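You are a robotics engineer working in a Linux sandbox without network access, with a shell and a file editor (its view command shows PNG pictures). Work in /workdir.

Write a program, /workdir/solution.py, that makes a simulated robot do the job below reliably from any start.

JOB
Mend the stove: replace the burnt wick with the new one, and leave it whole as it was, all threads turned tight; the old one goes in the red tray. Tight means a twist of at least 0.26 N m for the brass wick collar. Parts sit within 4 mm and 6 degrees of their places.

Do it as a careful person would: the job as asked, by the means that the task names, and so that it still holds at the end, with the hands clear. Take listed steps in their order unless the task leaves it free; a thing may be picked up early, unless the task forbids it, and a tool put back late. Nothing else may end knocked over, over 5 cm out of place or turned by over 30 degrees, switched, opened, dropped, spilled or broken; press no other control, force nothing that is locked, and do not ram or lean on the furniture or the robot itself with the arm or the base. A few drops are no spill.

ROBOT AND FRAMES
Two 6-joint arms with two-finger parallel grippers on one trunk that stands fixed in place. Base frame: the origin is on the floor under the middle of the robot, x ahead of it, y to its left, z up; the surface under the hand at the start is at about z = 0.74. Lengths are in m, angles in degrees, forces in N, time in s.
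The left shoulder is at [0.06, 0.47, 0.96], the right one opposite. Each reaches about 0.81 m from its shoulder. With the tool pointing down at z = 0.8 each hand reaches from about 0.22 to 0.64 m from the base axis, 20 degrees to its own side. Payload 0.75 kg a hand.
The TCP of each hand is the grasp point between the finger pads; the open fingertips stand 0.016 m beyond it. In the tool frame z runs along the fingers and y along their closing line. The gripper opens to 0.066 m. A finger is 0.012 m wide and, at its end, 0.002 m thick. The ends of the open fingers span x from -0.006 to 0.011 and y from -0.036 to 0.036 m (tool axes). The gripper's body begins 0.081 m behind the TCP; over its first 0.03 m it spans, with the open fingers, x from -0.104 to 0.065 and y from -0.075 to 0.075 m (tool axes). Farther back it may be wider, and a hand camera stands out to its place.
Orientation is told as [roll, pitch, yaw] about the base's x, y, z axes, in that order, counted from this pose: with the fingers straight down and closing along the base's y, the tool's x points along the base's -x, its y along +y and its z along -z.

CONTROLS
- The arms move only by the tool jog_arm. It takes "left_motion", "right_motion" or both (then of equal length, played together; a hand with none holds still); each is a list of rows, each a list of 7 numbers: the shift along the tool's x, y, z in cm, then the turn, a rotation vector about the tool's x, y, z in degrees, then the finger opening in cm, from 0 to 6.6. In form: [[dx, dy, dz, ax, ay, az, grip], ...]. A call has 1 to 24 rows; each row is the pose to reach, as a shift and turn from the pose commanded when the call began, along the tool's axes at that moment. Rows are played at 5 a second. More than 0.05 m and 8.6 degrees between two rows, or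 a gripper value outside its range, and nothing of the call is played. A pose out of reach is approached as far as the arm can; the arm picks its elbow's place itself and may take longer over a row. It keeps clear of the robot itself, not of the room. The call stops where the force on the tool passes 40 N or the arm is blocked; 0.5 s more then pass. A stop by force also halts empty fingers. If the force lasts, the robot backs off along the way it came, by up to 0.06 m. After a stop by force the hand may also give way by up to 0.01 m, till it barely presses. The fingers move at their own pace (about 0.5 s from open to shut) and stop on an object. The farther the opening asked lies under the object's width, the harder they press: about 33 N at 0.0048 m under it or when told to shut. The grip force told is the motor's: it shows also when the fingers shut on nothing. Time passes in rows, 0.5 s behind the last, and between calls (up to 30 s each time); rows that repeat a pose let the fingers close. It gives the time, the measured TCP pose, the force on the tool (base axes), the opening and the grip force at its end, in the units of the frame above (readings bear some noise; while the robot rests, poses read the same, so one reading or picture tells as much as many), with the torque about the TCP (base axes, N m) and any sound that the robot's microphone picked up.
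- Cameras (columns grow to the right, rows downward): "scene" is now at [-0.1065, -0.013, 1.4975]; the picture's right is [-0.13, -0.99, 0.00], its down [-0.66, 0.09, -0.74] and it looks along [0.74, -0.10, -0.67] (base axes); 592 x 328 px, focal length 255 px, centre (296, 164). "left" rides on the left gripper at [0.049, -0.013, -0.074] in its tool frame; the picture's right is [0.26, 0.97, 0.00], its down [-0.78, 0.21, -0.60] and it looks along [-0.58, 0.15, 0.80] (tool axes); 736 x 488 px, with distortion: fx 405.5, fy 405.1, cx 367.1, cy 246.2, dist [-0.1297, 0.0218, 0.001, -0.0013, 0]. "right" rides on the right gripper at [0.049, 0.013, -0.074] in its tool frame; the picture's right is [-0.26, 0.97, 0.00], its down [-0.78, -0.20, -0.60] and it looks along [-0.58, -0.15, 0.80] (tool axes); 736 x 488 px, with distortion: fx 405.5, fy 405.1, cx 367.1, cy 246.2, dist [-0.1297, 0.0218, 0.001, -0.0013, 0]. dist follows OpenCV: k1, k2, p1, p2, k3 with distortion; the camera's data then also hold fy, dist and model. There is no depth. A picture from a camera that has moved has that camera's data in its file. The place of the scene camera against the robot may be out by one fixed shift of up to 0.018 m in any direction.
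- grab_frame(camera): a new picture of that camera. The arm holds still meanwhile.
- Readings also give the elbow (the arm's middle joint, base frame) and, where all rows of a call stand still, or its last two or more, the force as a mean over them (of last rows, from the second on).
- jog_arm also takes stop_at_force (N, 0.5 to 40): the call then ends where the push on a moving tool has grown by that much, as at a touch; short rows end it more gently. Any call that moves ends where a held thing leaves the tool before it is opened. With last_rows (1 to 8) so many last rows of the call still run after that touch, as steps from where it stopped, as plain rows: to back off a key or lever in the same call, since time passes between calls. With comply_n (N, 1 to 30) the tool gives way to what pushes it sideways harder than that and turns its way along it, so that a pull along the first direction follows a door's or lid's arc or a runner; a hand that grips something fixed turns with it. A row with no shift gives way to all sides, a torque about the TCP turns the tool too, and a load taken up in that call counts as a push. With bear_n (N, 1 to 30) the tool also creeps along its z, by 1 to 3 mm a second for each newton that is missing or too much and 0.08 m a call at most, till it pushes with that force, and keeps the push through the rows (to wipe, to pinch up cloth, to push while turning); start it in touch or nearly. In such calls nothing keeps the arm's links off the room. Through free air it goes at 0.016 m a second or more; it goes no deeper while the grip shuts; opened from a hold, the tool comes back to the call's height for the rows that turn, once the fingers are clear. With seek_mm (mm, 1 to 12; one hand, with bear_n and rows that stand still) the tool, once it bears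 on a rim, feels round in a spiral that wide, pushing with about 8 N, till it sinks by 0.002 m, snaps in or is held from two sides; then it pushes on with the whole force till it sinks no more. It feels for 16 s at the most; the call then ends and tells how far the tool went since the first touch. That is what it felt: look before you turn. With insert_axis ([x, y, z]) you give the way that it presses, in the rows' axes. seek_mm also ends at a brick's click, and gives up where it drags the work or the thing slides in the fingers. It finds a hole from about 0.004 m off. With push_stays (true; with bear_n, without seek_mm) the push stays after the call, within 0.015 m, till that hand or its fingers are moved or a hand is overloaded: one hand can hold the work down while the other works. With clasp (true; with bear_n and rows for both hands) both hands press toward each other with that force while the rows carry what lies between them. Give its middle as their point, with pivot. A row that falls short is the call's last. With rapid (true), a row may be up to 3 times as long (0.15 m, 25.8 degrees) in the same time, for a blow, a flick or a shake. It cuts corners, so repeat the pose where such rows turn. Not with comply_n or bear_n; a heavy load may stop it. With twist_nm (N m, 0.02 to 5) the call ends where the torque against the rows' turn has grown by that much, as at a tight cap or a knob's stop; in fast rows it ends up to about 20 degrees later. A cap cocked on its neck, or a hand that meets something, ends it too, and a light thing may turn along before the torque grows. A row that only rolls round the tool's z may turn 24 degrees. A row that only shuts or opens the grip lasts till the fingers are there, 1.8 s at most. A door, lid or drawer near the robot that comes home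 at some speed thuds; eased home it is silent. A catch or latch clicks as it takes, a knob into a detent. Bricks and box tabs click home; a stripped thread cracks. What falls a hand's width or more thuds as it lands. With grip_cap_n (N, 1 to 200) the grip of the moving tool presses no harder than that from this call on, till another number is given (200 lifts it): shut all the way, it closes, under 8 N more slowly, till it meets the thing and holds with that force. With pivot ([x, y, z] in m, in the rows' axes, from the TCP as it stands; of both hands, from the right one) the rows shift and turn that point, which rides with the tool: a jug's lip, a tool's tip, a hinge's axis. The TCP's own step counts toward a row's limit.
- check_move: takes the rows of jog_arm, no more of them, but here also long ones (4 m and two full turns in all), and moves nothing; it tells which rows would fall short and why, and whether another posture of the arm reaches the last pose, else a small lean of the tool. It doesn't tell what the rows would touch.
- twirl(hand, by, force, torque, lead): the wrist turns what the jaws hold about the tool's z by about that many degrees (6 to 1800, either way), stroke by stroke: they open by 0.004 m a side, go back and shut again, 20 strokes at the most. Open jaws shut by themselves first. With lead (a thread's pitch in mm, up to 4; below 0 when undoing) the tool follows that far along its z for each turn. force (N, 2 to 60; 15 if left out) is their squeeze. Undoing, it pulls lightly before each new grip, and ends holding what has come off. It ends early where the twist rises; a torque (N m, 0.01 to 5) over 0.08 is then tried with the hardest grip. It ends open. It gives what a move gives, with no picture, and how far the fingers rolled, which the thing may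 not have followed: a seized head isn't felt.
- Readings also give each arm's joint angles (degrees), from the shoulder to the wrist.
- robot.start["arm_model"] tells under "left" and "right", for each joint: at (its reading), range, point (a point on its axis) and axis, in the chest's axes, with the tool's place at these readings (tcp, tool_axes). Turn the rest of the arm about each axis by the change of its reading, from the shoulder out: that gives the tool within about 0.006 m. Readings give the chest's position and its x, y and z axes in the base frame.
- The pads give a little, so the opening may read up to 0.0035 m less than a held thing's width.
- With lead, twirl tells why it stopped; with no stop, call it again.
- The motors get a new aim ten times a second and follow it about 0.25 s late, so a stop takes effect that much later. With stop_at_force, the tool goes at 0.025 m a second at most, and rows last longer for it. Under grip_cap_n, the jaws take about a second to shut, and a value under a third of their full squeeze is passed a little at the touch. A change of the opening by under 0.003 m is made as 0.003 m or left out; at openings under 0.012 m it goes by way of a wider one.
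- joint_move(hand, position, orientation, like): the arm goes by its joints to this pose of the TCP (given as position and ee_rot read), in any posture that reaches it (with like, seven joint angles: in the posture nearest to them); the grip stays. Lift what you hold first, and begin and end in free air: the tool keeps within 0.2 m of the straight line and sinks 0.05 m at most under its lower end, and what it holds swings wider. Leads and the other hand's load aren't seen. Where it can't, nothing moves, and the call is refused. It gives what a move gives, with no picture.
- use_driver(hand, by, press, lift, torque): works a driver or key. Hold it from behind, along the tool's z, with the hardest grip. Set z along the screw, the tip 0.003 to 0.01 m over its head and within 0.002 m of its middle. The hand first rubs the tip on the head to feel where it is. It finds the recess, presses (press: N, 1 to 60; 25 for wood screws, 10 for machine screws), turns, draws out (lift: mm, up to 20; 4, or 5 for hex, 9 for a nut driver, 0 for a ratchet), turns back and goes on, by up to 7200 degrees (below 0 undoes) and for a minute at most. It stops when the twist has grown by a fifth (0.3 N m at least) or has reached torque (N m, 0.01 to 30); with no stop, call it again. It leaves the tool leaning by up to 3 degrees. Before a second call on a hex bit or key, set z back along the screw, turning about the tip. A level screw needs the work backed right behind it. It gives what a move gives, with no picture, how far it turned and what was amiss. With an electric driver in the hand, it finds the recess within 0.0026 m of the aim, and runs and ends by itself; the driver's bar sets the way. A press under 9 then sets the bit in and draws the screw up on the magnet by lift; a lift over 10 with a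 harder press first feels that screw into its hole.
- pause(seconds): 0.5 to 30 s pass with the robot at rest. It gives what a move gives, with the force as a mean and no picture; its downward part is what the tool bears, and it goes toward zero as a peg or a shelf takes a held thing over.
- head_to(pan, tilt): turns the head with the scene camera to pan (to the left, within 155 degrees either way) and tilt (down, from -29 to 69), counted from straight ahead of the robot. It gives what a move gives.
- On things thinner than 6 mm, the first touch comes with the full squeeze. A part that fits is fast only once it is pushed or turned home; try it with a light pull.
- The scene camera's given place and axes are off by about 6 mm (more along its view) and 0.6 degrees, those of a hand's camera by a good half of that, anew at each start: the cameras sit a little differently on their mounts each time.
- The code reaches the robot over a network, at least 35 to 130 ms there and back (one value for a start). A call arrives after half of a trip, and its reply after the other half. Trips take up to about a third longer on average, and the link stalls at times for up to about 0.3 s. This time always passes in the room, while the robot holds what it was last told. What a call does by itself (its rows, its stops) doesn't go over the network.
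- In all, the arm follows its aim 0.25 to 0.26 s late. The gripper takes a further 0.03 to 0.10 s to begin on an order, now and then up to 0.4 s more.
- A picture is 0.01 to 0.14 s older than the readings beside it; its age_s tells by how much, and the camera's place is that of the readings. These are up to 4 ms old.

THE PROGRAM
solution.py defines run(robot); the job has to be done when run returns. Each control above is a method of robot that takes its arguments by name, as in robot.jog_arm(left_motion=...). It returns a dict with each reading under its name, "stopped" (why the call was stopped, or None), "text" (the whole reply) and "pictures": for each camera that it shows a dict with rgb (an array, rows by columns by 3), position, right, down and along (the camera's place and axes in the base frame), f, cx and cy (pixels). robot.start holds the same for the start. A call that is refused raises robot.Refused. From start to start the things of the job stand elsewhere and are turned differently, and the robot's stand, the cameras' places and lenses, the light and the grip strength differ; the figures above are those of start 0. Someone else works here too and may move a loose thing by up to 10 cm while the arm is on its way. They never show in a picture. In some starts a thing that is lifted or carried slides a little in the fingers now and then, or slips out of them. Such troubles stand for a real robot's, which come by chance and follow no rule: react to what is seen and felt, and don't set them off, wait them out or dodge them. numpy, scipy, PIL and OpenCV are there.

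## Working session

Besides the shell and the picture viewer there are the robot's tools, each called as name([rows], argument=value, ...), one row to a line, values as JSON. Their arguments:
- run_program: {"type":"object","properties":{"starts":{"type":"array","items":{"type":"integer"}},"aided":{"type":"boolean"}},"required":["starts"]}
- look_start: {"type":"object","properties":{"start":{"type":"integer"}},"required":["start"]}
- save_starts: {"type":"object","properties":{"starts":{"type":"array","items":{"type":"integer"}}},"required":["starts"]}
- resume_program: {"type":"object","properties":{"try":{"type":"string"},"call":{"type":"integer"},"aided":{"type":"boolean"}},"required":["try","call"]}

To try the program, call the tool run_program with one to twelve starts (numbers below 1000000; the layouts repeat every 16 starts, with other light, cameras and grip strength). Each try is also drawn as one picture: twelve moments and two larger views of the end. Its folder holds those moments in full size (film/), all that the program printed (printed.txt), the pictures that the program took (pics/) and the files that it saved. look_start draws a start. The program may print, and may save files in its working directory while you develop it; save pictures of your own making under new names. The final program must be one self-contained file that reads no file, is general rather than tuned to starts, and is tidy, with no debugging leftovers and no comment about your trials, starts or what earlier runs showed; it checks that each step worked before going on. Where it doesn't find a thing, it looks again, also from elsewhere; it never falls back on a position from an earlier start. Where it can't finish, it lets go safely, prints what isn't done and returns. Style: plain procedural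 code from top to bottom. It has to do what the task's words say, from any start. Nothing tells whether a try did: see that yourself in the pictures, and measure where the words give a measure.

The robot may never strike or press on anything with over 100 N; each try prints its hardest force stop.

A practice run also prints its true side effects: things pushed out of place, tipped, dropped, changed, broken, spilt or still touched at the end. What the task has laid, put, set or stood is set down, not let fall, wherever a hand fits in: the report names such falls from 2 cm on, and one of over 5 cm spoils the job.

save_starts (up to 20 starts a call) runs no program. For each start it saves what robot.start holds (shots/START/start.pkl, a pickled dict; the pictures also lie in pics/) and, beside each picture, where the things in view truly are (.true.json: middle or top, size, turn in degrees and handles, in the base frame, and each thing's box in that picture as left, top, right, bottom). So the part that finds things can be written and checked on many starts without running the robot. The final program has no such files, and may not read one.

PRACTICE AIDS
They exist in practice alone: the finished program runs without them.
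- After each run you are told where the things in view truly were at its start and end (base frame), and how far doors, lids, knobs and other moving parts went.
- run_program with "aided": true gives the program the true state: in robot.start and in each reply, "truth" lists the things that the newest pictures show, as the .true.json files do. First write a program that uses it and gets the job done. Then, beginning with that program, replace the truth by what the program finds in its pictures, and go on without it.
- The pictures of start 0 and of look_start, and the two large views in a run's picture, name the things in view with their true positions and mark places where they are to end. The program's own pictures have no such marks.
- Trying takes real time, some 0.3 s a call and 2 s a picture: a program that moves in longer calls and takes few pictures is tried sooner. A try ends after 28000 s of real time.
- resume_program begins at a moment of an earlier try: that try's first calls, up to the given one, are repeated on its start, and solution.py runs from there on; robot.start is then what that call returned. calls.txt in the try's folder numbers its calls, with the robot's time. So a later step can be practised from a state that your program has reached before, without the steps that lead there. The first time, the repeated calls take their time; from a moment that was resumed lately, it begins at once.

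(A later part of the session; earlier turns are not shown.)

```bash
cd /workdir; cat src/70*.py src/80*.py
```

```text
# ---------------------------------------------------------------- carrying

PRESS = 0.004       # how far the command goes on beyond a touch


def confirm(view, part):
    """Measures a part and what it rests on; what is not there is noted as lost."""
    base_seen = part.on is None or observe_standing(view, root(part)) is not False
    room = 0.008 if part.on is None else 0.005 if part.on is world.tray else 0.0015
    turns = (3, 3, 4) if part.fallen else (1.8, 1.8, 3 if part.period else 0)
    if not observe(view, part, (room, room, 0.004 if part.fallen else 0.002), turns, least=FAINT):
        if not base_seen:
            lose(root(part), fallen=False)
        lose(part, fallen=part.fallen or part.on is not None)
        raise Trouble(f'the {part.name} is not where it should be')


def check_base(view, base):
    """Looks past the held part at where it is to go."""
    bottom = root(base)
    if not still_standing(view, bottom, 0.008 if base is world.tray else 0.003):
        lose(bottom, fallen=False)
        for result in search(view, base, base.frame[:3, 3], 0.12)[:1] if base is world.tray else []:
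            note_found(base, result['frame'])
        raise Trouble(f'the {bottom.name} is not where it was')


def measure_turn(arm, part):
    """Finds from a distance, where handles and knobs show, how a part and the tank under it are turned."""
    view = look_at(arm, middle_of(part), 0.27, lean=15)
    for thing in (part, part.on) if part.on else (part,):
        frame = best_yaw(view, thing.solids, thing.frame, part.period) if thing is part else thing.frame
        result = locate(view, thing.solids, frame, freedoms(frame, 0.002, (0.7, 0.7, 3)), surroundings([thing]))
        if result['share'] > SEEN:
            thing.frame = spun(thing.frame, bearing((inv(thing.frame) @ result['frame'])[:, 0]))


def take(arm, part, hold):
    """Shuts the fingers on the part that lies between them."""
    set_fingers(arm, 0, 200 if hold.wall else part.squeeze)
    if abs(arm.gap - hold.width) > 0.0015 + hold.slack * hold.width:
        set_fingers(arm, hold.opening)
        move(arm, backed(tool_at(arm, arm.aim), STANDOFF))
        raise Trouble(f'the fingers did not close on the {part.name} as they should')
    arm.held, arm.hold, arm.grip = part, hold, inv(part.frame) @ tool(arm)


def line_up(arm, goal):
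    """Settles the hand at goal in free air; where it stays off, its command is tied to the readings anew."""
    for _ in range(3):
        move(arm, goal)
        settle(arm, 0.002)
        if norm(gap_between(tool(arm), goal)[0]) < 0.006:
            return
        rebase(arm)
    raise Trouble(f'the {arm.name} hand cannot be lined up')


def come_in(arm, goal):
    """Lines the open hand up with goal, and moves it in along its fingers."""
    line_up(arm, backed(goal, STANDOFF - 0.01))
    stopped = move(arm, goal)
    if not stopped:
        settle(arm, 0.0012, gains=[0.8])
    if stopped or (inv(goal) @ tool(arm))[2, 3] < -0.006:
        move(arm, backed(goal, STANDOFF))
        raise Trouble(f'the {arm.name} hand met something on its way in')
    settle(arm, 0.0012, gains=(0.5, 0.35, 0.25, 0.25, 0.25))


def draw_clear(arm, part):
    """Draws a fallen part away from anything tall that it lies against, so that it cannot hook on when lifted."""
    around, middle = obstacles(part), middle_of(part)
    _, _, radius, bottom = extent(part, part.frame)
    tall = around[(norm((around - middle)[:, :2], axis=1) < radius) & (around[:, 2] > middle[2] + 0.02)]
    if bottom < world.table + 0.005 and len(tall):
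        frame = pose(0.035 * toward(bearing(middle - tall.mean(0)))) @ arm.origin
        if all(hover(arm, frame, arm.grip, height) is not None for height in (0.008, headroom(part, frame))):
            move(arm, hover(arm, frame, arm.grip, 0.008), step=0.005)
            arm.origin = frame


def lift_off(arm):
    """Lifts the held part straight off what it rests on; lets go of it there if it sticks."""
    part, base = arm.held, arm.held.on
    arm.origin = tool_at(arm, arm.aim) @ inv(arm.grip)
    part.on = None
    if part.fallen:
        draw_clear(arm, part)
    stops = [hover(arm, arm.origin, arm.grip, share * headroom(part, arm.origin)) for share in (0.55, 1)]
    for step in (0.007, 0.003):
        if stops[-1] is not None and not move(arm, *stops, step=step):
            if stops[-1][2, 3] - tool(arm)[2, 3] > 0.02:
                break
            return settle(arm, 0.004)
    move(arm, arm.origin @ arm.grip)
    let_go(arm)
    part.on = base
    back_out(arm)
    raise Trouble(f'the {part.name} does not come up')


def grasp(arm, part, hold, grip):
    """Goes to the part, measures it from close by and takes hold of it."""
    calibrate(arm)
    if hold is part.foot:
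        calibrate(other_arm(arm))
    go_to_rest(other_arm(arm))
    arm.opening = hold.opening
    part.misses.append(part.frame @ grip)
    travel(arm, backed(part.frame @ grip, STANDOFF))
    confirm(look(arm), part)
    come_in(arm, part.frame @ grip)
    take(arm, part, hold)


def wiggle(arm, centre, radius):
    """Circles the pressing hand, so that a part that has caught on a rim finds its way in."""
    circle = [pose(radius * min(1, k / 4) * toward(45 * k)) @ centre for k in range(1, 14)]
    move(arm, *circle, centre)


def lower(arm, goal, entry):
    """Lowers the held part to goal, minding the fit that begins `entry` above it; tells whether it may be let go."""
    target = goal @ arm.grip
    move(arm, raised(target, entry + 0.006))
    settle(arm, 0.0008 if entry else 0.002)
    for level in [entry - 0.009] * (entry > 0.015) + [0]:
        for count, radius in enumerate((0.004, 0.006, 0.008, None)):
            move(arm, raised(target, level - PRESS), step=0.004)
            height = tool(arm)[2, 3] - target[2, 3]
            if height < level + (0.003 if entry else 0.018) or (count and height < entry - 0.004):
                break
            if radius is None or not entry:
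                return False
            wiggle(arm, raised(target, height - PRESS), radius)
    if entry:
        move(arm, raised(target, height))
    return True


def let_go(arm):
    """Takes the push off the held part and opens the fingers."""
    arm.held = None
    arm.trim, arm.aim = np.zeros(6), arm.angles.copy()
    press(arm, 0)
    set_fingers(arm, arm.hold.opening)


def back_out(arm):
    """Draws the open hand back along its fingers, and inward where its reach ends."""
    for inward in (0, 0.005, 0.012):
        goal = backed(pose(-inward * toward(heading_to(arm, tool(arm)[:3, 3]))) @ tool(arm), STANDOFF)
        if reachable(arm, goal):
            break
    move(arm, goal)


def set_down(arm, base, goal):
    """Carries the held part to goal on base (None: the table), sets it there and looks at how it sits."""
    part, fitted = arm.held, base is arm.held.guide
    for distance in (0.06, 0) if base is world.tray else (0,):
        above = hover(arm, goal, arm.grip, headroom(part, goal))
        travel(arm, backed(above, distance) if distance and reachable(arm, backed(above, distance)) else above)
        view = look(arm)
        observe_held(view, arm)
        if base:
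            offset = inv(base.frame) @ goal
            check_base(view, base)
            goal = base.frame @ offset
    if not lower(arm, goal, part.entry * fitted):
        move(arm, above)
        if base:
            put_aside(arm)
        raise Trouble(f'the {part.name} did not go down into its place')
    let_go(arm)
    part.frame, part.on, part.fallen = goal, base, tilt_of(goal) > 4
    back_out(arm)
    before = world.tank.frame
    confirm(look(arm), part)
    if fitted and part.top.out:
        # The wide parts hide the tank and have some play, which must not add up from one to the next.
        drift = (world.tank.frame - before)[:3, 3]
        shift_pile(world.tank, pose(-unit(drift) * min(norm(drift), 0.001)) @ world.tank.frame)
    if part.period > 90 and not part.fallen:
        measure_turn(arm, part)


def set_on_first(arm, stops):
    """Sets the held part on the first of these things or patches of table that its grip allows."""
    for stop in stops:
        goal = placement(arm, arm.held, stop, arm.grip, 0.002 if stop.solids else SPARE)
        if goal is not None:
            set_down(arm, stop if stop.solids else None, goal)
            return True
    return False


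def put_aside(arm):
    """Stands or lays the held part on the nearest free patch of table, or else puts it back where it was."""
    part = arm.held
    spots = islice(free_spots(part.radius, [arm], middle_of(part)[:2]), 12)
    if arm.hold is not part.top or not set_on_first(arm, spots):
        lying = plan_shift(part, [(arm, arm.hold, arm.grip)])[1]
        set_down(arm, None, arm.origin if lying is None else lying)


def hand_over(giver):
    """Turns a part over: it is held out by its foot, and the other hand takes it by its top."""
    part, taker = giver.held, other_arm(giver)
    plan = plan_hand_over(giver, part, giver.grip)
    if plan is None:
        return put_aside(giver)
    frame, grip = plan
    travel(giver, frame @ giver.grip)
    settle(giver, 0.003)
    taker.opening = part.top.opening
    try:
        travel(taker, backed(part.frame @ grip, 2.5 * STANDOFF))
        for distance, room in ((2.5 * STANDOFF, 0.007), (STANDOFF, 0.003)):
            move(taker, backed(part.frame @ grip, distance))
            if not observe_held(look(taker), giver, room):
                raise Trouble(f'the {part.name} does not show in the {giver.name} hand')
        come_in(taker, part.frame @ grip)
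        take(taker, part, part.top)
    except Trouble:
        go_to_rest(taker)
        raise
    let_go(giver)
    back_out(giver)
    go_to_rest(giver)
    taker.origin = giver.origin


def carry_on(part, base):
    """Does the next thing that it takes to get a part onto base."""
    arm = holder(part)
    if arm and part.on:
        let_go(arm)
        back_out(arm)
    elif arm and not root(base).known:
        put_aside(arm)
    elif arm and arm.hold is part.foot:
        hand_over(arm)
    elif arm:
        if arm.hold in part.lying or not set_on_first(arm, chain([base], stopovers(part, base))):
            put_aside(arm)
    elif not world.tank.known:
        find(world.tank)
    elif not root(part).known:
        find(root(part))
    elif not root(base).known:
        find(root(base))
    elif part is world.collar and is_seated(part):
        unscrew_collar(world.worker)
    else:
        arm, hold, grip = choose_pick(part, base)
        grasp(arm, part, hold, grip)
        lift_off(arm)
        part.misses.clear()


def in_place(part, base):
    """Whether the part sits as it should on base, or stands on the table if there is none."""
    if holder(part) or not root(part).known:
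        return False
    if base is None:
        return part.on is None and not part.fallen
    if base is part.guide:
        return part.on is base and is_seated(part)
    x, y, z = apply(inv(base.frame), middle_of(part))
    return base.known and max(abs(x), abs(y)) < 0.04 and z < base.floor + part.height / 2 + 0.006


def try_to_bring(part, base, steps):
    """Works at getting a part onto base (None: the table) from wherever it is; tells whether it got there."""
    failures = 0
    for _ in range(steps):
        if in_place(part, base):
            break
        try:
            if failures >= 3 and holder(part) and not part.on:
                failures = 0
                put_aside(holder(part))
            else:
                carry_on(part, base or choose_park(part))
        except Trouble as trouble:
            print(f'Trying again: {trouble}.')
            failures += 1
    if not in_place(part, base):
        return False
    world.parks.pop(part, None)
    if base is part.guide:
        centre_on_guide(part)
    return True


def bring(part, base=None):
    if not try_to_bring(part, base, 30):
        raise GiveUp(f'the {part.name} could not be brought to its place')


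def fit_over(part, under):
    """Fits a part over another; where it does not go in, or has shifted the other, that one is seen to first."""
    for _ in range(4):
        if try_to_bring(part, part.guide, 9) and not is_missing(look(world.worker), under):
            return
        bring(part)
        lose(under, fallen=True)
        bring(under, under.guide)
    raise GiveUp(f'the {part.name} could not be fitted')


def off_axis(part, under, lean):
    """How far a fitted part stands off the axis of one below it, seen from a distance; notes how both are turned."""
    view, places = look_at(world.worker, middle_of(world.chimney), 0.29, lean=lean), []
    for thing in (under, part):
        frame = raised(flat_on_table(thing), thing.seat)
        frame = best_yaw(view, thing.solids, frame, 30) if thing.period else frame
        free = freedoms(frame, (0.003, 0.003, 0), (0, 0, 3 if thing.period else 0))
        result = locate(view, thing.solids, frame, free, surroundings([thing]))
        if result['share'] < FAINT:
            lose(world.tank, fallen=False)
            raise Trouble(f'the {thing.name} is not where it was')
        shift_pile(thing, spun(thing.frame, bearing((inv(thing.frame) @ result['frame'])[:, 0])))
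        places.append(result['frame'][:2, 3])
    return np.r_[places[1] - places[0], 0]


def nudge(part, shift):
    """Shifts and squares a fitted part without lifting it; it takes along those below, once their play is used up."""
    arm, hold, grip = choose_pick(part, part.guide)
    grasp(arm, part, hold, grip)
    move(arm, pose(shift) @ spun(part.frame, -stray_turn(part)) @ arm.grip)
    settle(arm, 0.0008)
    let_go(arm)
    centre_on_guide(part)
    part.misses.clear()
    back_out(arm)
    confirm(look(arm), part)


def true_up(part):
    """Sees to it that the play of the fits under the topmost part has not added up."""
    for count in range(5):
        try:
            off = off_axis(part.guide, world.tank, 20) + off_axis(part, part.guide, -5)
            if norm(off) < 0.0026 + 0.0002 * count and is_seated(part):
                return
            nudge(part, -off)
        except Trouble as trouble:
            print(f'Trying again: {trouble}.')
        bring(part, part.guide)
    raise GiveUp(f'the {part.name} could not be centred over the tank')


# ---------------------------------------------------------------- the collar

WRIST_END = 160     # degrees that the wrist turns either way in a stroke
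TIGHT = 0.26        # N m that the collar needs
TWIST = 0.36        # N m that it is given


def collar_height():
    """How far the collar stands above the place where its thread is home."""
    return world.collar.frame[2, 3] - world.table - world.collar.seat


def over_collar(yaw):
    collar = world.collar
    return hand_pose(apply(collar.frame, (0, 0, collar.top.height - collar.seat)), yaw)


def measure_collar(arm):
    """Measures the tank and the collar each on its own, as the collar has some play on its thread."""
    view, tank, collar = look(arm), world.tank, world.collar
    observe_standing(view, tank)
    collar.on = None
    tank_seen = observe_standing(view, tank, 0.002)
    collar.on = tank
    if not observe(view, collar, 0.002, (2, 2, 0)):
        lose(collar if tank_seen else tank, fallen=bool(tank_seen))
        raise Trouble('the collar is not where it was')
    centre_on_guide(collar)


def grip_collar(arm, wrist):
    """Takes the collar anew, with the wrist's axis on its own and the wrist turned anticlockwise by so much."""
    collar = world.collar
    if arm.held:
        let_go(arm)
    else:
        collar.on, collar.fallen = world.tank, False
        centre_on_guide(collar)
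        heading = heading_to(arm, collar.frame[:3, 3])
        go_to_rest(other_arm(arm))
        arm.opening = collar.top.opening
        travel(arm, backed(over_collar(heading), STANDOFF))
        measure_collar(arm)
        come_in(arm, over_collar(heading))
    roll(arm, wrist - arm.side * arm.aim[5])
    measure_collar(arm)
    move(arm, over_collar(bearing(-tool_at(arm, arm.aim)[:3, 0])))
    settle(arm, 0.001)
    take(arm, collar, collar.top)


def collar_is_free(arm):
    """Pulls lightly on the held collar; it stays up only if it comes without the tank."""
    start, collar, tank = tool(arm), world.collar, world.tank
    move(arm, raised(start, 0.018), step=0.004)
    collar.on, standing = None, tank.frame
    observe(look(arm), tank, (0.002, 0.002, 0.004), (0.5, 0.5, 0))
    free = tool(arm)[2, 3] - start[2, 3] - max(tank.frame[2, 3] - standing[2, 3], 0) > 0.0065
    shift_pile(tank, standing)
    collar.on = tank
    if not free:
        move(arm, start, step=0.004)
    return free


def unscrew_collar(arm):
    """Turns the collar off its thread and lifts it; the hand presses at first so that the tank stays put."""
    for stroke in range(9):
        grip_collar(arm, -WRIST_END)
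        last_turn = collar_height() > THREAD - 0.001 or stroke > 2
        if stroke == 0:
            press(arm, 10)
            roll(arm, 18, step=3)
            if abs(arm.torque[2]) > 0.4:
                raise GiveUp('the collar does not come loose')
            press(arm, 0)
        roll(arm, WRIST_END - arm.side * arm.aim[5], step=15)
        if last_turn and collar_is_free(arm):
            return lift_off(arm)
    raise GiveUp('the collar does not come off its thread')


def run_collar_down(arm):
    """Turns the collar down its thread till it meets its seat; gives the torque that friction alone showed."""
    friction = []
    for _ in range(8):
        grip_collar(arm, WRIST_END)
        height = collar_height()
        press(arm, 5)
        if not roll(arm, -2 * WRIST_END, step=14 if height > 0.0035 else 7, twist_nm=0.15):
            friction.append(arm.torque[2])
        elif height < 0.0035:
            return np.median(friction) if friction else 0.12
    raise Trouble('the collar does not run down its thread')


def tighten_collar(arm, friction):
    """Tightens the collar in small steps, pressing so that the tank stays put; grips anew where it slips."""
    best = 0
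    for count, wrist in enumerate((20, 55, 5, 40, -10)):
        grip_collar(arm, wrist)
        press(arm, 12)
        twists = [0]
        while len(twists) < 14 and twists[-1] > max(twists) - 0.12 and best < TWIST:
            roll(arm, -2)
            twists.append(arm.torque[2] - friction)
            best = max(best, min(twists[-2:]))
        roll(arm, 2)
        if best >= TWIST - 0.015 * count:
            break
    let_go(arm)
    back_out(arm)
    measure_collar(arm)
    if best < TIGHT + 0.03 or collar_height() > 0.0025:
        raise Trouble(f'the collar is not tight (it took {best:.2f} N m)')


def screw_collar_on(arm):
    for _ in range(5):
        try:
            fit_over(world.collar, world.new_wick)
            return tighten_collar(arm, run_collar_down(arm))
        except Trouble as trouble:
            print(f'Trying again: {trouble}.')
    raise GiveUp('the collar could not be turned tight')


# ---------------------------------------------------------------- the job

def get_ready():
    """Finds the things, and calibrates the arm that is nearer to the stove."""
    survey()
    rough = world.tank.frame[:3, 3].copy()
    world.worker = nearest_arm(world.tank)
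    world.far_edge = rough[0] + 0.17
    calibrate(world.worker)
    world.head_error = np.r_[(world.tank.frame[:3, 3] - rough)[:2], 0]
    for thing in (world.tray, world.new_wick):
        shift_pile(thing, pose(world.head_error) @ thing.frame)
    for part in [world.spreader, world.collar] + world.covers[1:]:
        choose_park(part)


def mend_stove(to_do):
    """Does the job, striking each stage off the list as it is done."""
    w = world
    get_ready()
    for part in reversed([w.collar] + w.covers):
        bring(part)
    to_do.pop(0)
    bring(w.old_wick, w.tray)
    to_do.pop(0)
    bring(w.new_wick, w.tank)
    to_do.pop(0)
    screw_collar_on(w.worker)
    to_do.pop(0)
    bring(w.spreader, w.tank)
    for under, part in zip(w.covers, w.covers[1:]):
        fit_over(part, under)
    to_do.pop(0)
    true_up(w.rest)
    to_do.pop(0)


def stand_back(arm):
    """Leaves what the hand holds on the table, or on its thread, and gets the hand clear."""
    try:
        if arm.held and arm.held.on is None:
            put_aside(arm)
    except (Trouble, GiveUp) as trouble:
        print(f'While putting a part aside: {trouble}.')
    try:
        if arm.held and arm.held.on is None:
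            move(arm, raised(tool(arm), world.table - extent(arm.held, arm.held.frame)[3]), stop_at_force=10)
        if arm.held:
            let_go(arm)
            back_out(arm)
        go_to_rest(arm)
    except (Trouble, GiveUp) as trouble:
        print(f'While standing back: {trouble}.')


def run(robot):
    vars(world).update(robot=robot, table=0.74, far_edge=0.76, head_error=np.zeros(3), parks={}, knocks=0)
    world.arms = {hand: new_arm(robot.start, hand) for hand in ('left', 'right')}
    describe_things()
    to_do = ['taking the stove apart', 'putting the burnt wick in the red tray', 'fitting the new wick',
             'screwing the collar tight', 'putting the stove together', 'centring its top']
    try:
        mend_stove(to_do)
    except (Trouble, GiveUp) as trouble:
        print(f'Stopped: {trouble}.')
    for arm in sorted(world.arms.values(), key=lambda arm: arm.held is None):
        stand_back(arm)
    print('Not done: ' + ', '.join(to_do) + '.' if to_do else 'The stove is mended.')
```

```bash
cd /workdir; cat src/65*.py; cat dev/dbg2.py; cat dev/lib.py; cat dev/ed.py
```

```text
# ---------------------------------------------------------------- planning

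PAD = 0.003         # the middle of the finger pads along the tool's x
STANDOFF = 0.042    # how far back along its fingers the hand comes in from
THREAD = 0.006      # how high the collar sits before its thread takes
SPARE = 0.005       # reach that a plan keeps in hand


def free_spots(radius, arms, near, reach=(0.31, 0.55), without=None, kept=()):
    """Patches of bare table, the best first: near a place, in the arms' easy reach and clear of those kept."""
    stove = world.tank.frame[:3, 3]
    places = (square(70) * 0.01 + (WORK_AREA[0], stove[1], world.table)).reshape(-1, 3)
    x, aside = places[:, 0], np.abs(places[:, 1] - stove[1])
    good = (x - radius > STAND_FRONT + 0.077) & (x + radius < stove[0] + 0.03 + 0.35 * aside) & (aside + radius < 0.63)
    taken = [thing for thing in world.things + list(kept) if thing is not without and not holder(thing)]
    room = np.min([norm((places - middle_of(thing))[:, :2], axis=1) - extent(thing, thing.frame)[2]
                   - 0.1 * (not root(thing).known) for thing in taken], 0) - radius
    cost = norm(places[:, :2] - near, axis=1) + 10 * np.maximum(0.05 - room, 0)
    for arm in arms:
        distance = norm((places - shoulder(arm))[:, :2], axis=1)
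        good &= (distance > reach[0]) & (distance < reach[1] + 0.18)
        cost += 20 * np.maximum(distance - reach[1], 0)
    good &= room > 0.015
    while good.any():
        spot = new_thing('table', [], 0, 0, 1000 * radius)
        spot.frame, spot.known = pose(places[good][cost[good].argmin()]), True
        yield spot
        good &= norm(places - spot.frame[:3, 3], axis=1) > 0.045


def choose_park(part):
    """Keeps a patch of table beside the stove for a part."""
    arm = world.worker
    near = world.tank.frame[:2, 3] + (-0.15, (0.4 if part.top.out else 0.08) * arm.side)
    world.parks.pop(part, None)
    reach = 0.30 + part.top.out, 0.55 + part.top.out
    for spot in free_spots(part.radius, [arm], near, reach, part, world.parks.values()):
        world.parks[part] = spot
        return spot
    raise GiveUp(f'there is no room on the table for the {part.name}')


def place_on(part, base):
    """The part's frame when it stands on base, but for a turn about its axis."""
    rise = part.seat - base.seat + THREAD * (part is world.collar) if base is part.guide else base.floor
    return pose(apply(base.frame, (0, 0, rise)), root(base).frame[:3, :3])


def stray_turn(part):
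    """Degrees by which a part on its guide is turned from the nearest of its proper turns."""
    turn = bearing((inv(place_on(part, part.guide)) @ part.frame)[:, 0])
    return (turn + part.period / 2) % part.period - part.period / 2 if part.period else 0


def is_seated(part):
    """Whether the part sits on its guide; the collar may be anywhere along its thread."""
    off = inv(place_on(part, part.guide)) @ part.frame
    if part is world.collar:
        return norm(off[:2, 3]) < 0.02 and -0.02 < off[2, 3] < 0.004 and tilt_of(off) < 6
    level = -0.005 < off[2, 3] < 0.003 and tilt_of(off) < 3.2
    return level and norm(off[:2, 3]) < 0.004 and abs(stray_turn(part)) < 3.5


def centre_on_guide(part):
    """Notes a part that sits on its guide as being exactly on its axis, so that errors do not add up."""
    place = place_on(part, part.guide)
    off = inv(place) @ part.frame
    shift_pile(part, place @ pose((0, 0, off[2, 3] * (part is world.collar)), (0, 0, bearing(off[:, 0]))))


def headroom(part, frame):
    """How far a part at frame must rise to be clear of what it rests on."""
    return max(overlap(part, frame, obstacles(part)), 0) + CLEARANCE


def hover(arm, frame, grip, height, spare=0.002):
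    """Tool pose for holding a part `height` above frame, tipped about its foot as far as the reach demands."""
    for tip in (0, 2, 4, 7):
        turn = pose(turn=tip * toward(heading_to(arm, frame[:3, 3]) - 90))[:3, :3]
        goal = pose(frame[:3, 3] + (0, 0, height), turn @ frame[:3, :3]) @ grip
        if reachable(arm, goal, spare):
            return goal
    return None


def has_room(arm, part, hold, goal, spare):
    """Whether the open hand can come in to goal, and back out, without touching anything but the part."""
    return all(reachable(arm, stop, spare)
               and shortfall(arm, posture(arm, stop), hold.opening, obstacles(part), hold.margin) < 0
               for stop in (goal, backed(goal, STANDOFF)))


def workable(arm, part, frame, hold, grip, spare=SPARE):
    """Whether the hand can take the part so at frame and lift it, or set it down there."""
    return (tilt_of(frame @ grip) > 120 and has_room(arm, part, hold, frame @ grip, spare)
            and hover(arm, frame, grip, headroom(part, frame), spare) is not None)


def grips(arm, part, frame, hold):
    """Tool poses, in the part's frame, for taking it by this hold at frame; the most natural first."""
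    end = pose((0, 0, hold.height - part.seat), (180 * (hold is part.foot), 0, 0))
    natural = toward(heading_to(arm, frame[:3, 3])) if abs(frame[2, 2]) > 0.87 else (0, 0, -1)
    first = bearing(natural @ (frame @ end)[:3, :3])
    ways = product(range(-180, 180, 90 if part.period == 90 else 30), hold.leans, (0, 180))
    costs = 1, 6 if hold.wall else 0.6, 0.5
    for turn, lean, spin in sorted(ways, key=lambda way: np.abs(way) @ costs):
        yaw = turn + (45 + 90 * round((first - 45) / 90) if part.period == 90 else first)
        straight = hand_pose(-hold.out * toward(yaw), yaw, 0, -90 * arm.side * hold.wall)
        yield spun(end @ straight @ pose(turn=(hold.tilt, 0, 0)) @ pose(turn=(0, -lean, 0)), spin) @ pose((-PAD, 0, 0))


def has_failed(part, goal):
    """Whether taking the part at about this tool pose has twice come to nothing."""
    gaps = (gap_between(miss, goal) for miss in part.misses)
    return sum(norm(shift) < 0.015 and norm(turn) < 18 for shift, turn in gaps) > 1


def picks(part, frame, hold):
    """The arms and grips that can take the part by this hold at frame."""
    for arm in (world.worker, other_arm(world.worker)):
        for grip in grips(arm, part, frame, hold):
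            if not has_failed(part, frame @ grip) and workable(arm, part, frame, hold, grip):
                yield arm, hold, grip


def placement(arm, part, base, grip, spare=SPARE):
    """A frame in which this grip can set the part on base, or None."""
    frame = place_on(part, base)
    heading = heading_to(arm, frame[:3, 3])
    facing = frame[:3, :3] @ (grip[:3, 2] - 10 * grip[:3, 3] - 0.1 * grip[:3, 0])
    natural = (heading - bearing(facing) + 180) % 360 - 180
    yaws = natural + np.array([0, -25, 25, -50, 50, -80, 80, -120, 120, 180])
    if base is part.guide and part.period:
        yaws = np.arange(0, 360, part.period)
    elif base is part.guide and abs(natural) < 25:
        yaws = np.r_[0, yaws]
    for yaw, inward in product(yaws, (0, 0.01, 0.02) if base is world.tray else (0,)):
        goal = pose(-inward * toward(heading)) @ spun(frame, yaw)
        if workable(arm, part, goal, part.top, grip, spare):
            return goal
    return None


def plan_carry(part, frame, base, spare=SPARE):
    """An arm, hold and grip that take the part from frame to base in one go, or None."""
    return next((pick for pick in picks(part, frame, part.top)
                 if placement(pick[0], part, base, pick[2], spare) is not None), None)


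def stopovers(part, base):
    """Patches of table from which the part can go on to base."""
    first = holder(part) or nearest_arm(part)
    for arms in ([first, nearest_arm(base)], world.arms.values()):
        for spot in islice(free_spots(part.radius, arms, middle_of(part)[:2], without=part), 8):
            if plan_carry(part, spot.frame, base, 2 * SPARE):
                yield spot


def plan_hand_over(giver, part, grip):
    """A frame in which a part held by its foot can be offered to the other hand, and that hand's grip; or None."""
    taker, around = other_arm(giver), obstacles(part)
    for x, rise in product((0.36, 0.42), (0.2, 0.27, 0.34)):
        level = pose((x, 0, world.table + rise)) @ tipped(part, 90, -90 * giver.side)
        frames = [spun(level, spin) for spin in range(0, 360, 30)]
        for frame in sorted(frames, key=lambda frame: (frame @ grip)[2, 2] - 10 * (frame @ grip)[2, 3])[:5]:
            if overlap(part, frame, around) > -CLEARANCE or not has_room(giver, part, part.foot, frame @ grip, 0.02):
                continue
            giving = hand_balls(frame @ grip, part.foot.opening)
            for other in grips(taker, part, frame, part.top):
                taking = hand_balls(frame @ other, part.top.opening)
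                apart = cdist(giving[:, :3], taking[:, :3]) - giving[:, 3:] - taking[:, 3]
                if apart.min() > 0.008 and has_room(taker, part, part.top, frame @ other, 0.02):
                    return frame, other
    return None


def plan_pick(part, frame, base):
    """How to take a part from frame to base: directly, by way of a stopover, or by its foot to turn it; or None."""
    options = list(picks(part, frame, part.top))
    stops = chain([(base, 0.03)] * (base is world.tray), [(base, SPARE)],
                  ((spot, 2 * SPARE) for spot in (stopovers(part, base) if options else [])))
    for stop, spare in stops:
        for arm, hold, grip in options:
            if placement(arm, part, stop, grip, spare) is not None:
                return arm, hold, grip
    return next((pick for pick in picks(part, frame, part.foot) if plan_hand_over(pick[0], part, pick[2])), None)


def plan_shift(part, options):
    """For a round part that lies awkwardly: one of these picks and a handier frame to lay it in, or two Nones."""
    spots = free_spots(part.radius + 0.03, [world.worker], middle_of(part)[:2], without=part)
    for spot, way in product(islice(spots, 4), [] if part.period else attitudes(part)[2:]):
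        frames = [spun(spot.frame @ way, spin) for spin in range(0, 360, 10)]
        for arm, hold, grip in options if options and plan_pick(part, frames[0], spot) else []:
            frame = min(frames, key=lambda frame: (frame @ grip)[2, 2])
            if workable(arm, part, frame, hold, grip):
                return (arm, hold, grip), frame
    return None, None


def choose_pick(part, base):
    """The arm, hold and grip with which to take up a part that is to go to base."""
    any_way = (pick for hold in (*part.lying, part.top, part.foot) for pick in picks(part, part.frame, hold))
    pick = plan_pick(part, part.frame, base) or plan_shift(part, list(any_way))[0]
    if pick is None:
        part.misses.clear()
        for thing in (root(part), root(base)):
            lose(thing, thing.fallen)
        raise Trouble(f'the {part.name} cannot be taken from where it seems to be to its place')
    return pick




# ================= dev hooks
import pickle, time, os, traceback
np.set_printoptions(precision=4,suppress=True,linewidth=200)
def P(*a): open('dbg.txt','a').write(' '.join(str(x) for x in a)+'\n')
DBG=Record(n=0,calls=0,t=0,truth={},depth=0,t0=time.time(),last=None)
TN={'tank':'paraffin stove tank','red tray':'red tray','burnt wick':'burnt wick','new wick':'new wick','wick collar':'collar','flame spreader':'spreader','burner cone':'cone','chimney':'chimney','top plate':'top plate','pan rest':'pan rest'}
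def fmt(T): return f"{(T[:3,3]*1000).round(1)} {turn_of(T).round(1)}"
class Spy:
    def __init__(s,r): s.r=r;s.start=r.start;s.Refused=r.Refused
    def __getattr__(s,k):
        def f(**kw):
            r=getattr(s.r,k)(**kw);DBG.calls+=1;DBG.last=r
            if 'time_s' in r: DBG.t=r['time_s']
            if k=='grab_frame': DBG.truth={x['name']:x for x in r.get('truth') or []}
            ex={a:b for a,b in r.items() if not a.startswith(('left_','right_','chest','head pan','time_s','text','pictures','truth','stopped','taken','stops so')) and 'joints allow' not in a}
            if r.get('stopped') or ex: P('  #',DBG.calls,k,'stopped:',r.get('stopped'),ex);r['stopped']=r.get('stopped') and r['stopped'][:20]
            return r
        return f
def snap(): return pickle.dumps({k:v for k,v in vars(world).items() if k!='robot'})
def save_state(tag):
    os.makedirs('s',exist_ok=True);open(f's/{DBG.calls:03d}_{tag.replace(" ","_")}.pkl','wb').write(snap())
class _U(pickle.Unpickler):
    def find_class(s,m,n): return Record if n=='Record' else super().find_class(m,n)
def load_state(robot,path):
    vars(world).update(_U(open(path,'rb')).load());world.robot=Spy(robot);DBG.calls=int(os.path.basename(path)[:3])
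import sys,types
_m=sys.modules.setdefault('recmod',types.ModuleType('recmod'));_m.Record=Record;Record.__module__='recmod'
def keepview(v,name):
    DBG.n+=1;v['id']=DBG.n;os.makedirs('v',exist_ok=True)
    pickle.dump(dict(pic=dict(rgb=v['rgb'].astype('uint8'),f=v['focal'][0],fy=v['focal'][1],cx=v['centre'][0],cy=v['centre'][1],dist=v['dist']),pose=v['pose'],cover=v['cover'],hand=name,truth=DBG.truth,call=DBG.calls,world=snap()),open(f'v/{DBG.n:03d}.pkl','wb'))
    P('  '*DBG.depth+f'look {DBG.n} {name} call {DBG.calls}');return v
_look=look;_lfh=look_from_head
def look(arm): return keepview(_look(arm),arm.name)
def look_from_head(p,t): return keepview(_lfh(p,t),'scene')
def truth_of(th):
    for n,x in DBG.truth.items():
        if TN.get(th.name,'?') in n and 'centre' in x and 'goal' not in n:
            return f"truth d={((middle_of(th)-x['centre'])*1000).round(0)} tilt {x.get('tilt')} yaw {x.get('yaw')}"
    return ''
def armstat(arm):
    s,t=gap_between(tool_at(arm,arm.aim),tool(arm))
    return f"p={(tool(arm)[:3,3]*1000).round(1)} err={(s*1000).round(1)} {norm(t):.1f}deg F={DBG.last and DBG.last.get(arm.name+'_force')} Tz={arm.torque[2]} gap={arm.gap*1000:.1f}"
def short(a): return getattr(a,'name','hold') if isinstance(a,Record) else (str(round(float(a),4)) if isinstance(a,(int,float,np.floating)) else '.')
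def hook(name,after=None,enter=True,state=False):
    fn=globals()[name]
    def w(*a,**k):
        head=f"{name}({','.join(short(x) for x in a)}{','+str(k) if k else ''})";c0=DBG.calls
        if state: save_state(name+'_'+'_'.join(short(x) for x in a))
        if enter: P('  '*DBG.depth+head,f'[call {DBG.calls} t {DBG.t:.0f} real {time.time()-DBG.t0:.0f}]')
        DBG.depth+=enter
        try: r=fn(*a,**k)
        except (Trouble,GiveUp) as e:
            if not getattr(e,'seen',0): P('  '*DBG.depth+'!!',head,e);e.seen=1
            raise
        finally: DBG.depth-=enter
        if after: P('  '*DBG.depth+head,'->',after(r,c0,*a))
        return r
    globals()[name]=w
_locate=locate
def locate(*a,**k):
    r=_locate(*a,**k);DBG.fit=(r,a[2]);return r
def fitstat(th):
    r,f=DBG.fit;c=(0,0,th.height/2)
    return f"sh {r['share']:.2f} n {r['count']:.0f} moved {((apply(r['frame'],c)-apply(f,c))*1000).round(1)} {turn_of(r['frame']@inv(f)).round(1)} at {(th.frame[:3,3]*1000).round(1)} tilt {tilt_of(th.frame):.1f} yaw {bearing(th.frame[:,0])-90:.1f} {truth_of(th)}"
hook('observe',lambda r,c,v,th,*a:f"{r} "+(fitstat(th) if r is not None else ''),False)
hook('observe_held',lambda r,c,v,arm,*a:f'{r} at {(arm.held.frame[:3,3]*1000).round(1)} tilt {tilt_of(arm.held.frame):.1f} last '+fitstat(arm.held),False)
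hook('measure_turn',lambda r,c,arm,part:f"yaw {bearing(part.frame[:,0])-90:.1f} tank {bearing(world.tank.frame[:,0])-90:.1f} truth {ty('chimney')} {ty('tank')}",False)
hook('triangulate',lambda r,c,th,*a:f"sh {r[0]['share']:.2f} {r[1]['share']:.2f} ev {r[0]['evidence']+r[1]['evidence']:.0f} {(apply(r[1]['frame'],(0,0,th.height/2))*1000).round()} tilt {tilt_of(r[1]['frame']):.0f}",False)
hook('note_found',lambda r,c,th,*a:f'fallen {th.fallen} on {th.on and th.on.name} {truth_of(th)}',False)
hook('sight_stove',lambda r,c,*a:fitstat(world.tank),False)
hook('search',lambda r,c,v,th,*a:[f"sh {x['share']:.2f} li {x['likeness']:.2f} n {x['count']:.0f} {(x['frame'][:3,3]*1000).round()} tilt {tilt_of(x['frame']):.0f} yaw {bearing(x['frame'][:,0]):.0f}" for x in r[:3]],False)
hook('solve_calibration',lambda r,c,arm,*a:f"miss {r[1]:.2f} off {r[0][0].round(2)} shift {(r[0][1]*1000).round(1)} stove {fmt(r[0][2])} mount {fmt(inv(arm.mount)@r[0][3])}",False)
hook('calibrate_mount',lambda r,c,arm:fmt(arm.mount),False)
hook('choose_pick',lambda r,c,part,*a:f"{r[0].name} {'foot' if r[1] is part.foot else 'top' if r[1] is part.top else 'side'} lean {min(tilt_of(r[2]),180-tilt_of(r[2])):.0f} world lean {180-tilt_of(part.frame@r[2]):.0f} q {posture(r[0],part.frame@r[2]).round()} cpu {time.process_time():.0f}",False)
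for _n in('move','travel','settle','roll','set_fingers','press'): hook(_n,lambda r,c,arm,*a:f"{r or ''} calls {DBG.calls-c} {armstat(arm)} q6={arm.angles[5]:.1f}",False)
for _n in('grasp','nudge','set_down','lift_off','wiggle','let_go','put_aside','find','grip_collar','survey','hand_over','come_in'): hook(_n)
for _n in('lower','collar_is_free','inspect'): hook(_n,lambda r,*a:r)
hook('collar_height',lambda r,*a:round(r*1000,2),False)
for _n in('try_to_bring','unscrew_collar','run_collar_down','tighten_collar','true_up'): hook(_n,state=True)
hook('is_missing',lambda r,c,v,th:f'{r} '+fitstat(th),False)
_ip=in_place
def in_place(part,base):
    r=_ip(part,base)
    if r or (base and part.on is base and part.known): P('  in_place',part.name,base and base.name,r,base and fmt(inv(place_on(part,base))@part.frame))
    return r
_run=run
def run(robot):
    try: _run(Spy(robot))
    except Exception: P(traceback.format_exc());raise
    P('END calls',DBG.calls,'t',DBG.t,'real',round(time.time()-DBG.t0),'cpu',round(time.process_time()))
def load_view_state(robot,path):
    import io
    d=pickle.load(open(path,'rb'));vars(world).update(_U(io.BytesIO(d['world'])).load());world.robot=Spy(robot);DBG.calls=d['call'];DBG.n=int(os.path.basename(path)[:3])
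    for a in world.arms.values():
        if a.name+'_position' in robot.start: take_reading(a,robot.start)
def ty(n):
    return next((f"{x.get('yaw')}/{x['centre']}" for k,x in DBG.truth.items() if n in k and 'centre' in x),None)
START=int(os.getcwd().split('start')[-1]) if 'start' in os.getcwd() else -1
import glob,pickle,time,sys,json
for _f in sorted(glob.glob('/workdir/src/[1-8]*.py')): exec(compile(open(_f).read(),_f,'exec'))
np.set_printoptions(precision=4,suppress=True,linewidth=170)
def overlay(view,solids,frame=np.eye(4),others=(),img=None,scale=1,col=(255,0,255),gamma=0.7,gap=4):
    if img is None: img=cv2.resize((255*(view['rgb']/255)**gamma).astype('uint8'),None,fx=scale,fy=scale,interpolation=cv2.INTER_CUBIC)
    if solids:
        pts,n,st=visible_edges(view,*seen_from(view,frame,solids,list(others)),gap)
        for u in project(view,pts): cv2.circle(img,tuple(np.round(((u+0.5)*scale-0.5)*16).astype(int)),12,col,-1,cv2.LINE_AA,4)
    return img
def sheet(imgs,out='/workdir/pics/m.png',cols=2):
    h=max(i.shape[0] for i in imgs);w=max(i.shape[1] for i in imgs);rows=(len(imgs)+cols-1)//cols
    W=np.zeros((h*rows,w*cols,3),'uint8')
    for k,i in enumerate(imgs): W[(k//cols)*h:(k//cols)*h+i.shape[0],(k%cols)*w:(k%cols)*w+i.shape[1]]=i
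    cv2.imwrite(out,W[...,::-1])
def fmt(T): return f"{(T[:3,3]*1000).round(1)} {turn_of(T).round(1)}"
import io,types
class _U(pickle.Unpickler):
    def find_class(s,m,n): return Record if n=='Record' else super().find_class(m,n)
def load_view(run,n,remodel=True):
    d=pickle.load(open(f'/workdir/runs/{run}/v/{n:03d}.pkl','rb'))
    describe_things();fresh={t.name:t for t in world.things}
    vars(world).update(_U(io.BytesIO(d['world'])).load())
    if remodel:
        for t in world.things:
            for k in('solids','points','period','top','foot','lying'):
                if hasattr(fresh[t.name],k) and (k in('solids','points','period') or not hasattr(t,k)): setattr(t,k,getattr(fresh[t.name],k))
        for a in world.arms.values():
            if hasattr(a,'chain'): a.links=a.chain
    v=prepare(d['pic']);v.update(pose=d['pose'],cover=d['cover'],truth=d['truth'],hand=d['hand'],call=d['call']);return v
def sub(path, a, b, count=1):
    path=path if path[0]=='/' else '/workdir/'+path
    s=open(path).read()
    assert s.count(a)>=1,(path,a)
    open(path,'w').write(s.replace(a,b) if count==0 else s.replace(a,b,count))
def between(path, a, b, new):
    path=path if path[0]=='/' else '/workdir/'+path
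    s=open(path).read()
    i=s.index(a); j=s.index(b,i) if b else len(s)
    open(path,'w').write(s[:i]+new+s[j:])
```

```bash
cd /workdir; ls runs/043_start70 runs/043_start70/film; ls runs/043_start70/pics | wc -l; ls runs/043_start70/pics | tr '\n' ' ' | head -c 3000; head -c 1200 runs/043_start70/calls.txt
```

```text
runs/043_start70:
calls.txt
film
film.png
pics
printed.txt
solution.py

runs/043_start70/film:
00_0s.png
01_49s.png
02_75s.png
03_115s.png
04_171s.png
05_247s.png
06_309s.png
07_433s.png
08_600s.png
09_779s.png
10_870s.png
11_970s.png
156
000_left.json 000_left.png 000_right.json 000_right.png 000_scene.json 000_scene.png 005_scene.json 005_scene.png 008_left.json 008_left.png 010_left.json 010_left.png 013_left.json 013_left.png 016_left.json 016_left.png 019_left.json 019_left.png 022_left.json 022_left.png 025_left.json 025_left.png 043_left.json 043_left.png 054_left.json 054_left.png 057_left.json 057_left.png 067_left.json 067_left.png 075_left.json 075_left.png 078_left.json 078_left.png 090_left.json 090_left.png 097_left.json 097_left.png 100_left.json 100_left.png 102_left.json 102_left.png 111_left.json 111_left.png 117_left.json 117_left.png 120_left.json 120_left.png 128_left.json 128_left.png 135_left.json 135_left.png 138_left.json 138_left.png 149_left.json 149_left.png 165_left.json 165_left.png 176_left.json 176_left.png 186_left.json 186_left.png 195_left.json 195_left.png 200_left.json 200_left.png 208_left.json 208_left.png 210_left.json 210_left.png 220_left.json 220_left.png 222_left.json 222_left.png 230_left.json 230_left.png 232_left.json 232_left.png 246_left.json 246_left.png 258_left.json 258_left.png 260_left.json 260_left.png 269_left.json 269_left.png 279_left.json 279_left.png 280_left.json 280_left.png 282_left.json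 282_left.png 292_left.json 292_left.png 305_left.json 305_left.png 316_left.json 316_left.png 330_left.json 330_left.png 341_left.json 341_left.png 362_left.json 362_left.png 364_left.json 364_left.png 372_left.json 372_left.png 381_left.json 381_left.png 383_left.json 383_left.png 396_left.json 396_left.png 407_left.json 407_left.png 408_left.json 408_left.png 410_left.json 410_left.png 421_left.json 421_left.png 432_left.json 432_left.png 435_left.json 435_left.png 436_left.json 436_left.png 438_left.json 438_left.png 448_left.json 448_left.png 459_left.json 459_left.png 460_left.json 460_left.png 462_left.json 462_left.png 476_left.json 476_left.png 489_left.json 489_left.png 490_left.json 490_left.png 492_left.json 492_left.png 494_left.json 494_left.png 496_left.json 496_left.png 506_left.json 506_left.png 508_left.json 508_left.png 510_left.json 510_left.png 1 3.8 s jog_arm
2 8.8 s jog_arm
3 10.1 s head_to
4 10.3 s grab_frame
5 24.3 s jog_arm
6 24.4 s grab_frame
7 28.6 s jog_arm
8 28.7 s grab_frame
9 36.9 s jog_arm
10 37.0 s grab_frame
11 43.4 s jog_arm
12 43.5 s grab_frame
13 49.0 s jog_arm
14 49.1 s grab_frame
15 55.5 s jog_arm
16 55.6 s grab_frame
17 63.2 s jog_arm
18 63.4 s grab_frame
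19 66.5 s jog_arm
20 68.3 s jog_arm
21 70.1 s jog_arm
22 72.7 s jog_arm
23 74.6 s jog_arm
24 76.4 s jog_arm
25 78.2 s jog_arm
26 80.1 s jog_arm
27 81.9 s jog_arm
28 83.9 s jog_arm
29 86.8 s jog_arm
30 92.1 s jog_arm
31 92.2 s grab_frame
32 95.8 s jog_arm
33 97.6 s jog_arm
34 99.5 s jog_arm
35 101.3 s jog_arm
36 103.5 s jog_arm
37 104.5 s jog_arm
38 106.2 s jog_arm
39 108.8 s jog_arm
40 108.9 s grab_frame
41 115.0 s jog_arm
42 115.3 s grab_frame
43 118.0 s jog_arm
44 120.5 s jog_arm
45 122.2 s jog_arm
46 125.0 s jog_arm
47 126.8 s jog_arm
48 132.4 s jog_arm
49 133.6 s jog_arm
50 133.8 s grab_frame
51 136.8 s jog_arm
52 138.6 s jog_arm
53 140.8 s jog_arm
54 141.8 s jog_arm
55 143.9 s jog_arm
56 146.5 s jog_arm
57 146.6 s grab_frame
58 152.7 s jog_arm
59 152.8 s grab_frame
60 155.6 s jog_arm
61 158.0 s jog_arm
62 159.8 s jog_arm
63 161.7 s jog_arm
64 163
```

```bash
cd /workdir; cat > dev/sheetpics.py <<'E'
import sys,cv2,numpy as np,glob,os
run=sys.argv[1]; ns=sys.argv[2:]
ims=[]
for n in ns:
    f=glob.glob(f'/workdir/runs/{run}/pics/{int(n):03d}_*.png')[0]
    im=cv2.imread(f); im=cv2.resize(im,(490,325)); im=(255*(im/255)**0.7).astype('uint8')
    cv2.putText(im,n,(5,22),0,0.8,(0,0,255),2); ims.append(im)
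while len(ims)%3: ims.append(np.zeros_like(ims[0]))
cv2.imwrite('/workdir/pics/m.png',np.vstack([np.hstack(ims[i:i+3]) for i in range(0,len(ims),3)]))
E
python dev/sheetpics.py 043_start70 22 100 102 208 210 364 396 410 432 435 436 438; ls runs/043_start72/pics | grep png | tr '\n' ' '
```

```text
000_left.png 000_right.png 000_scene.png 005_scene.png 008_left.png 010_left.png 013_left.png 016_left.png 019_left.png 022_left.png 025_left.png 036_left.png 045_left.png 048_left.png 059_left.png 066_left.png 069_left.png 079_left.png 086_left.png 088_left.png 091_left.png 100_left.png 108_left.png 111_left.png 119_left.png 126_left.png 128_left.png 132_left.png 148_left.png 160_left.png 169_left.png 175_left.png 180_left.png 188_left.png 190_left.png 198_left.png 200_left.png 208_left.png 210_left.png 218_left.png 230_left.png 232_left.png 243_left.png 254_left.png 255_left.png 257_left.png 264_left.png 277_left.png 289_left.png 304_left.png 316_left.png 334_left.png 336_left.png 344_left.png 358_left.png 360_left.png 372_left.png 384_left.png 385_left.png 387_left.png 397_left.png 410_left.png 412_left.png 413_left.png 415_left.png 431_left.png 440_left.png 441_left.png 443_left.png 452_left.png 462_left.png 463_left.png 465_left.png 467_left.png 469_left.png 479_left.png 481_left.png 483_left.png 485_left.png 494_left.png 496_left.png 499_left.png 501_left.png 512_left.png 514_left.png 516_left.png 
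```

View /workdir/pics/m.png

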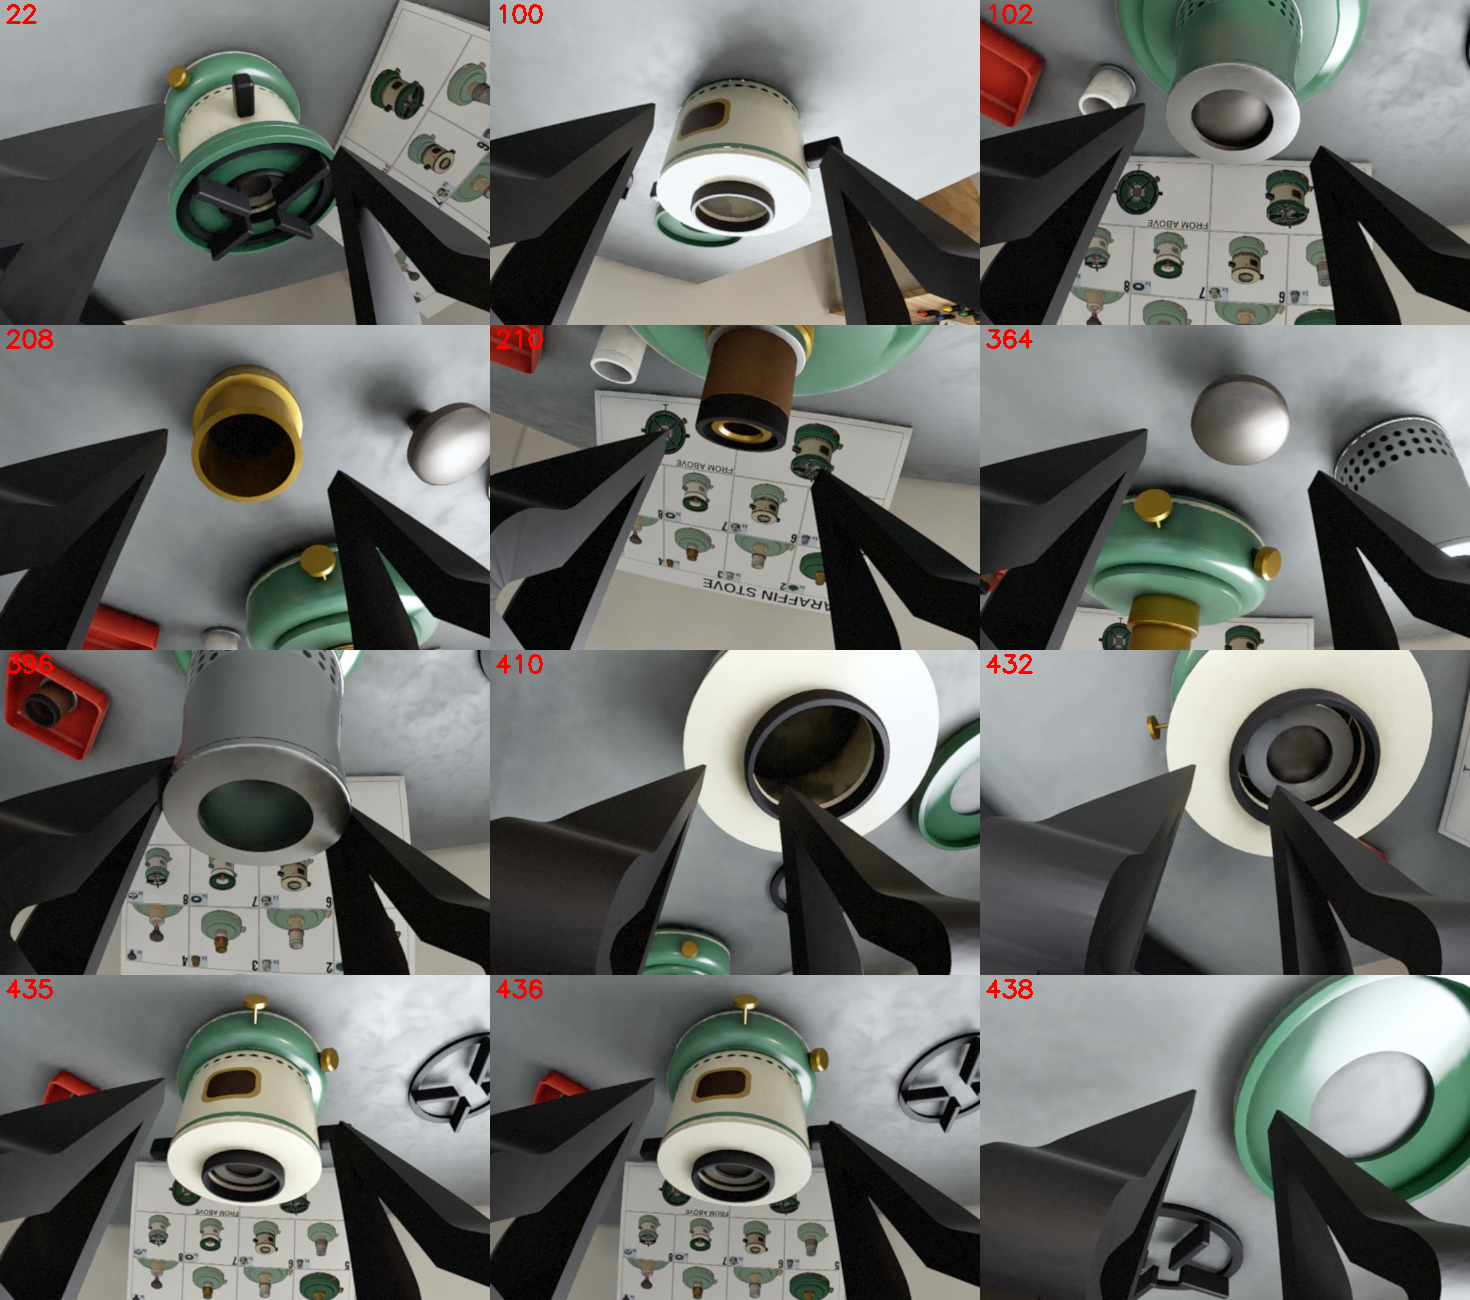

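```bash
cd /workdir; python dev/sheetpics.py 043_start72 10 22 69 79 86 88 387 397 410 412 469 514
```

```text
(no output)
```

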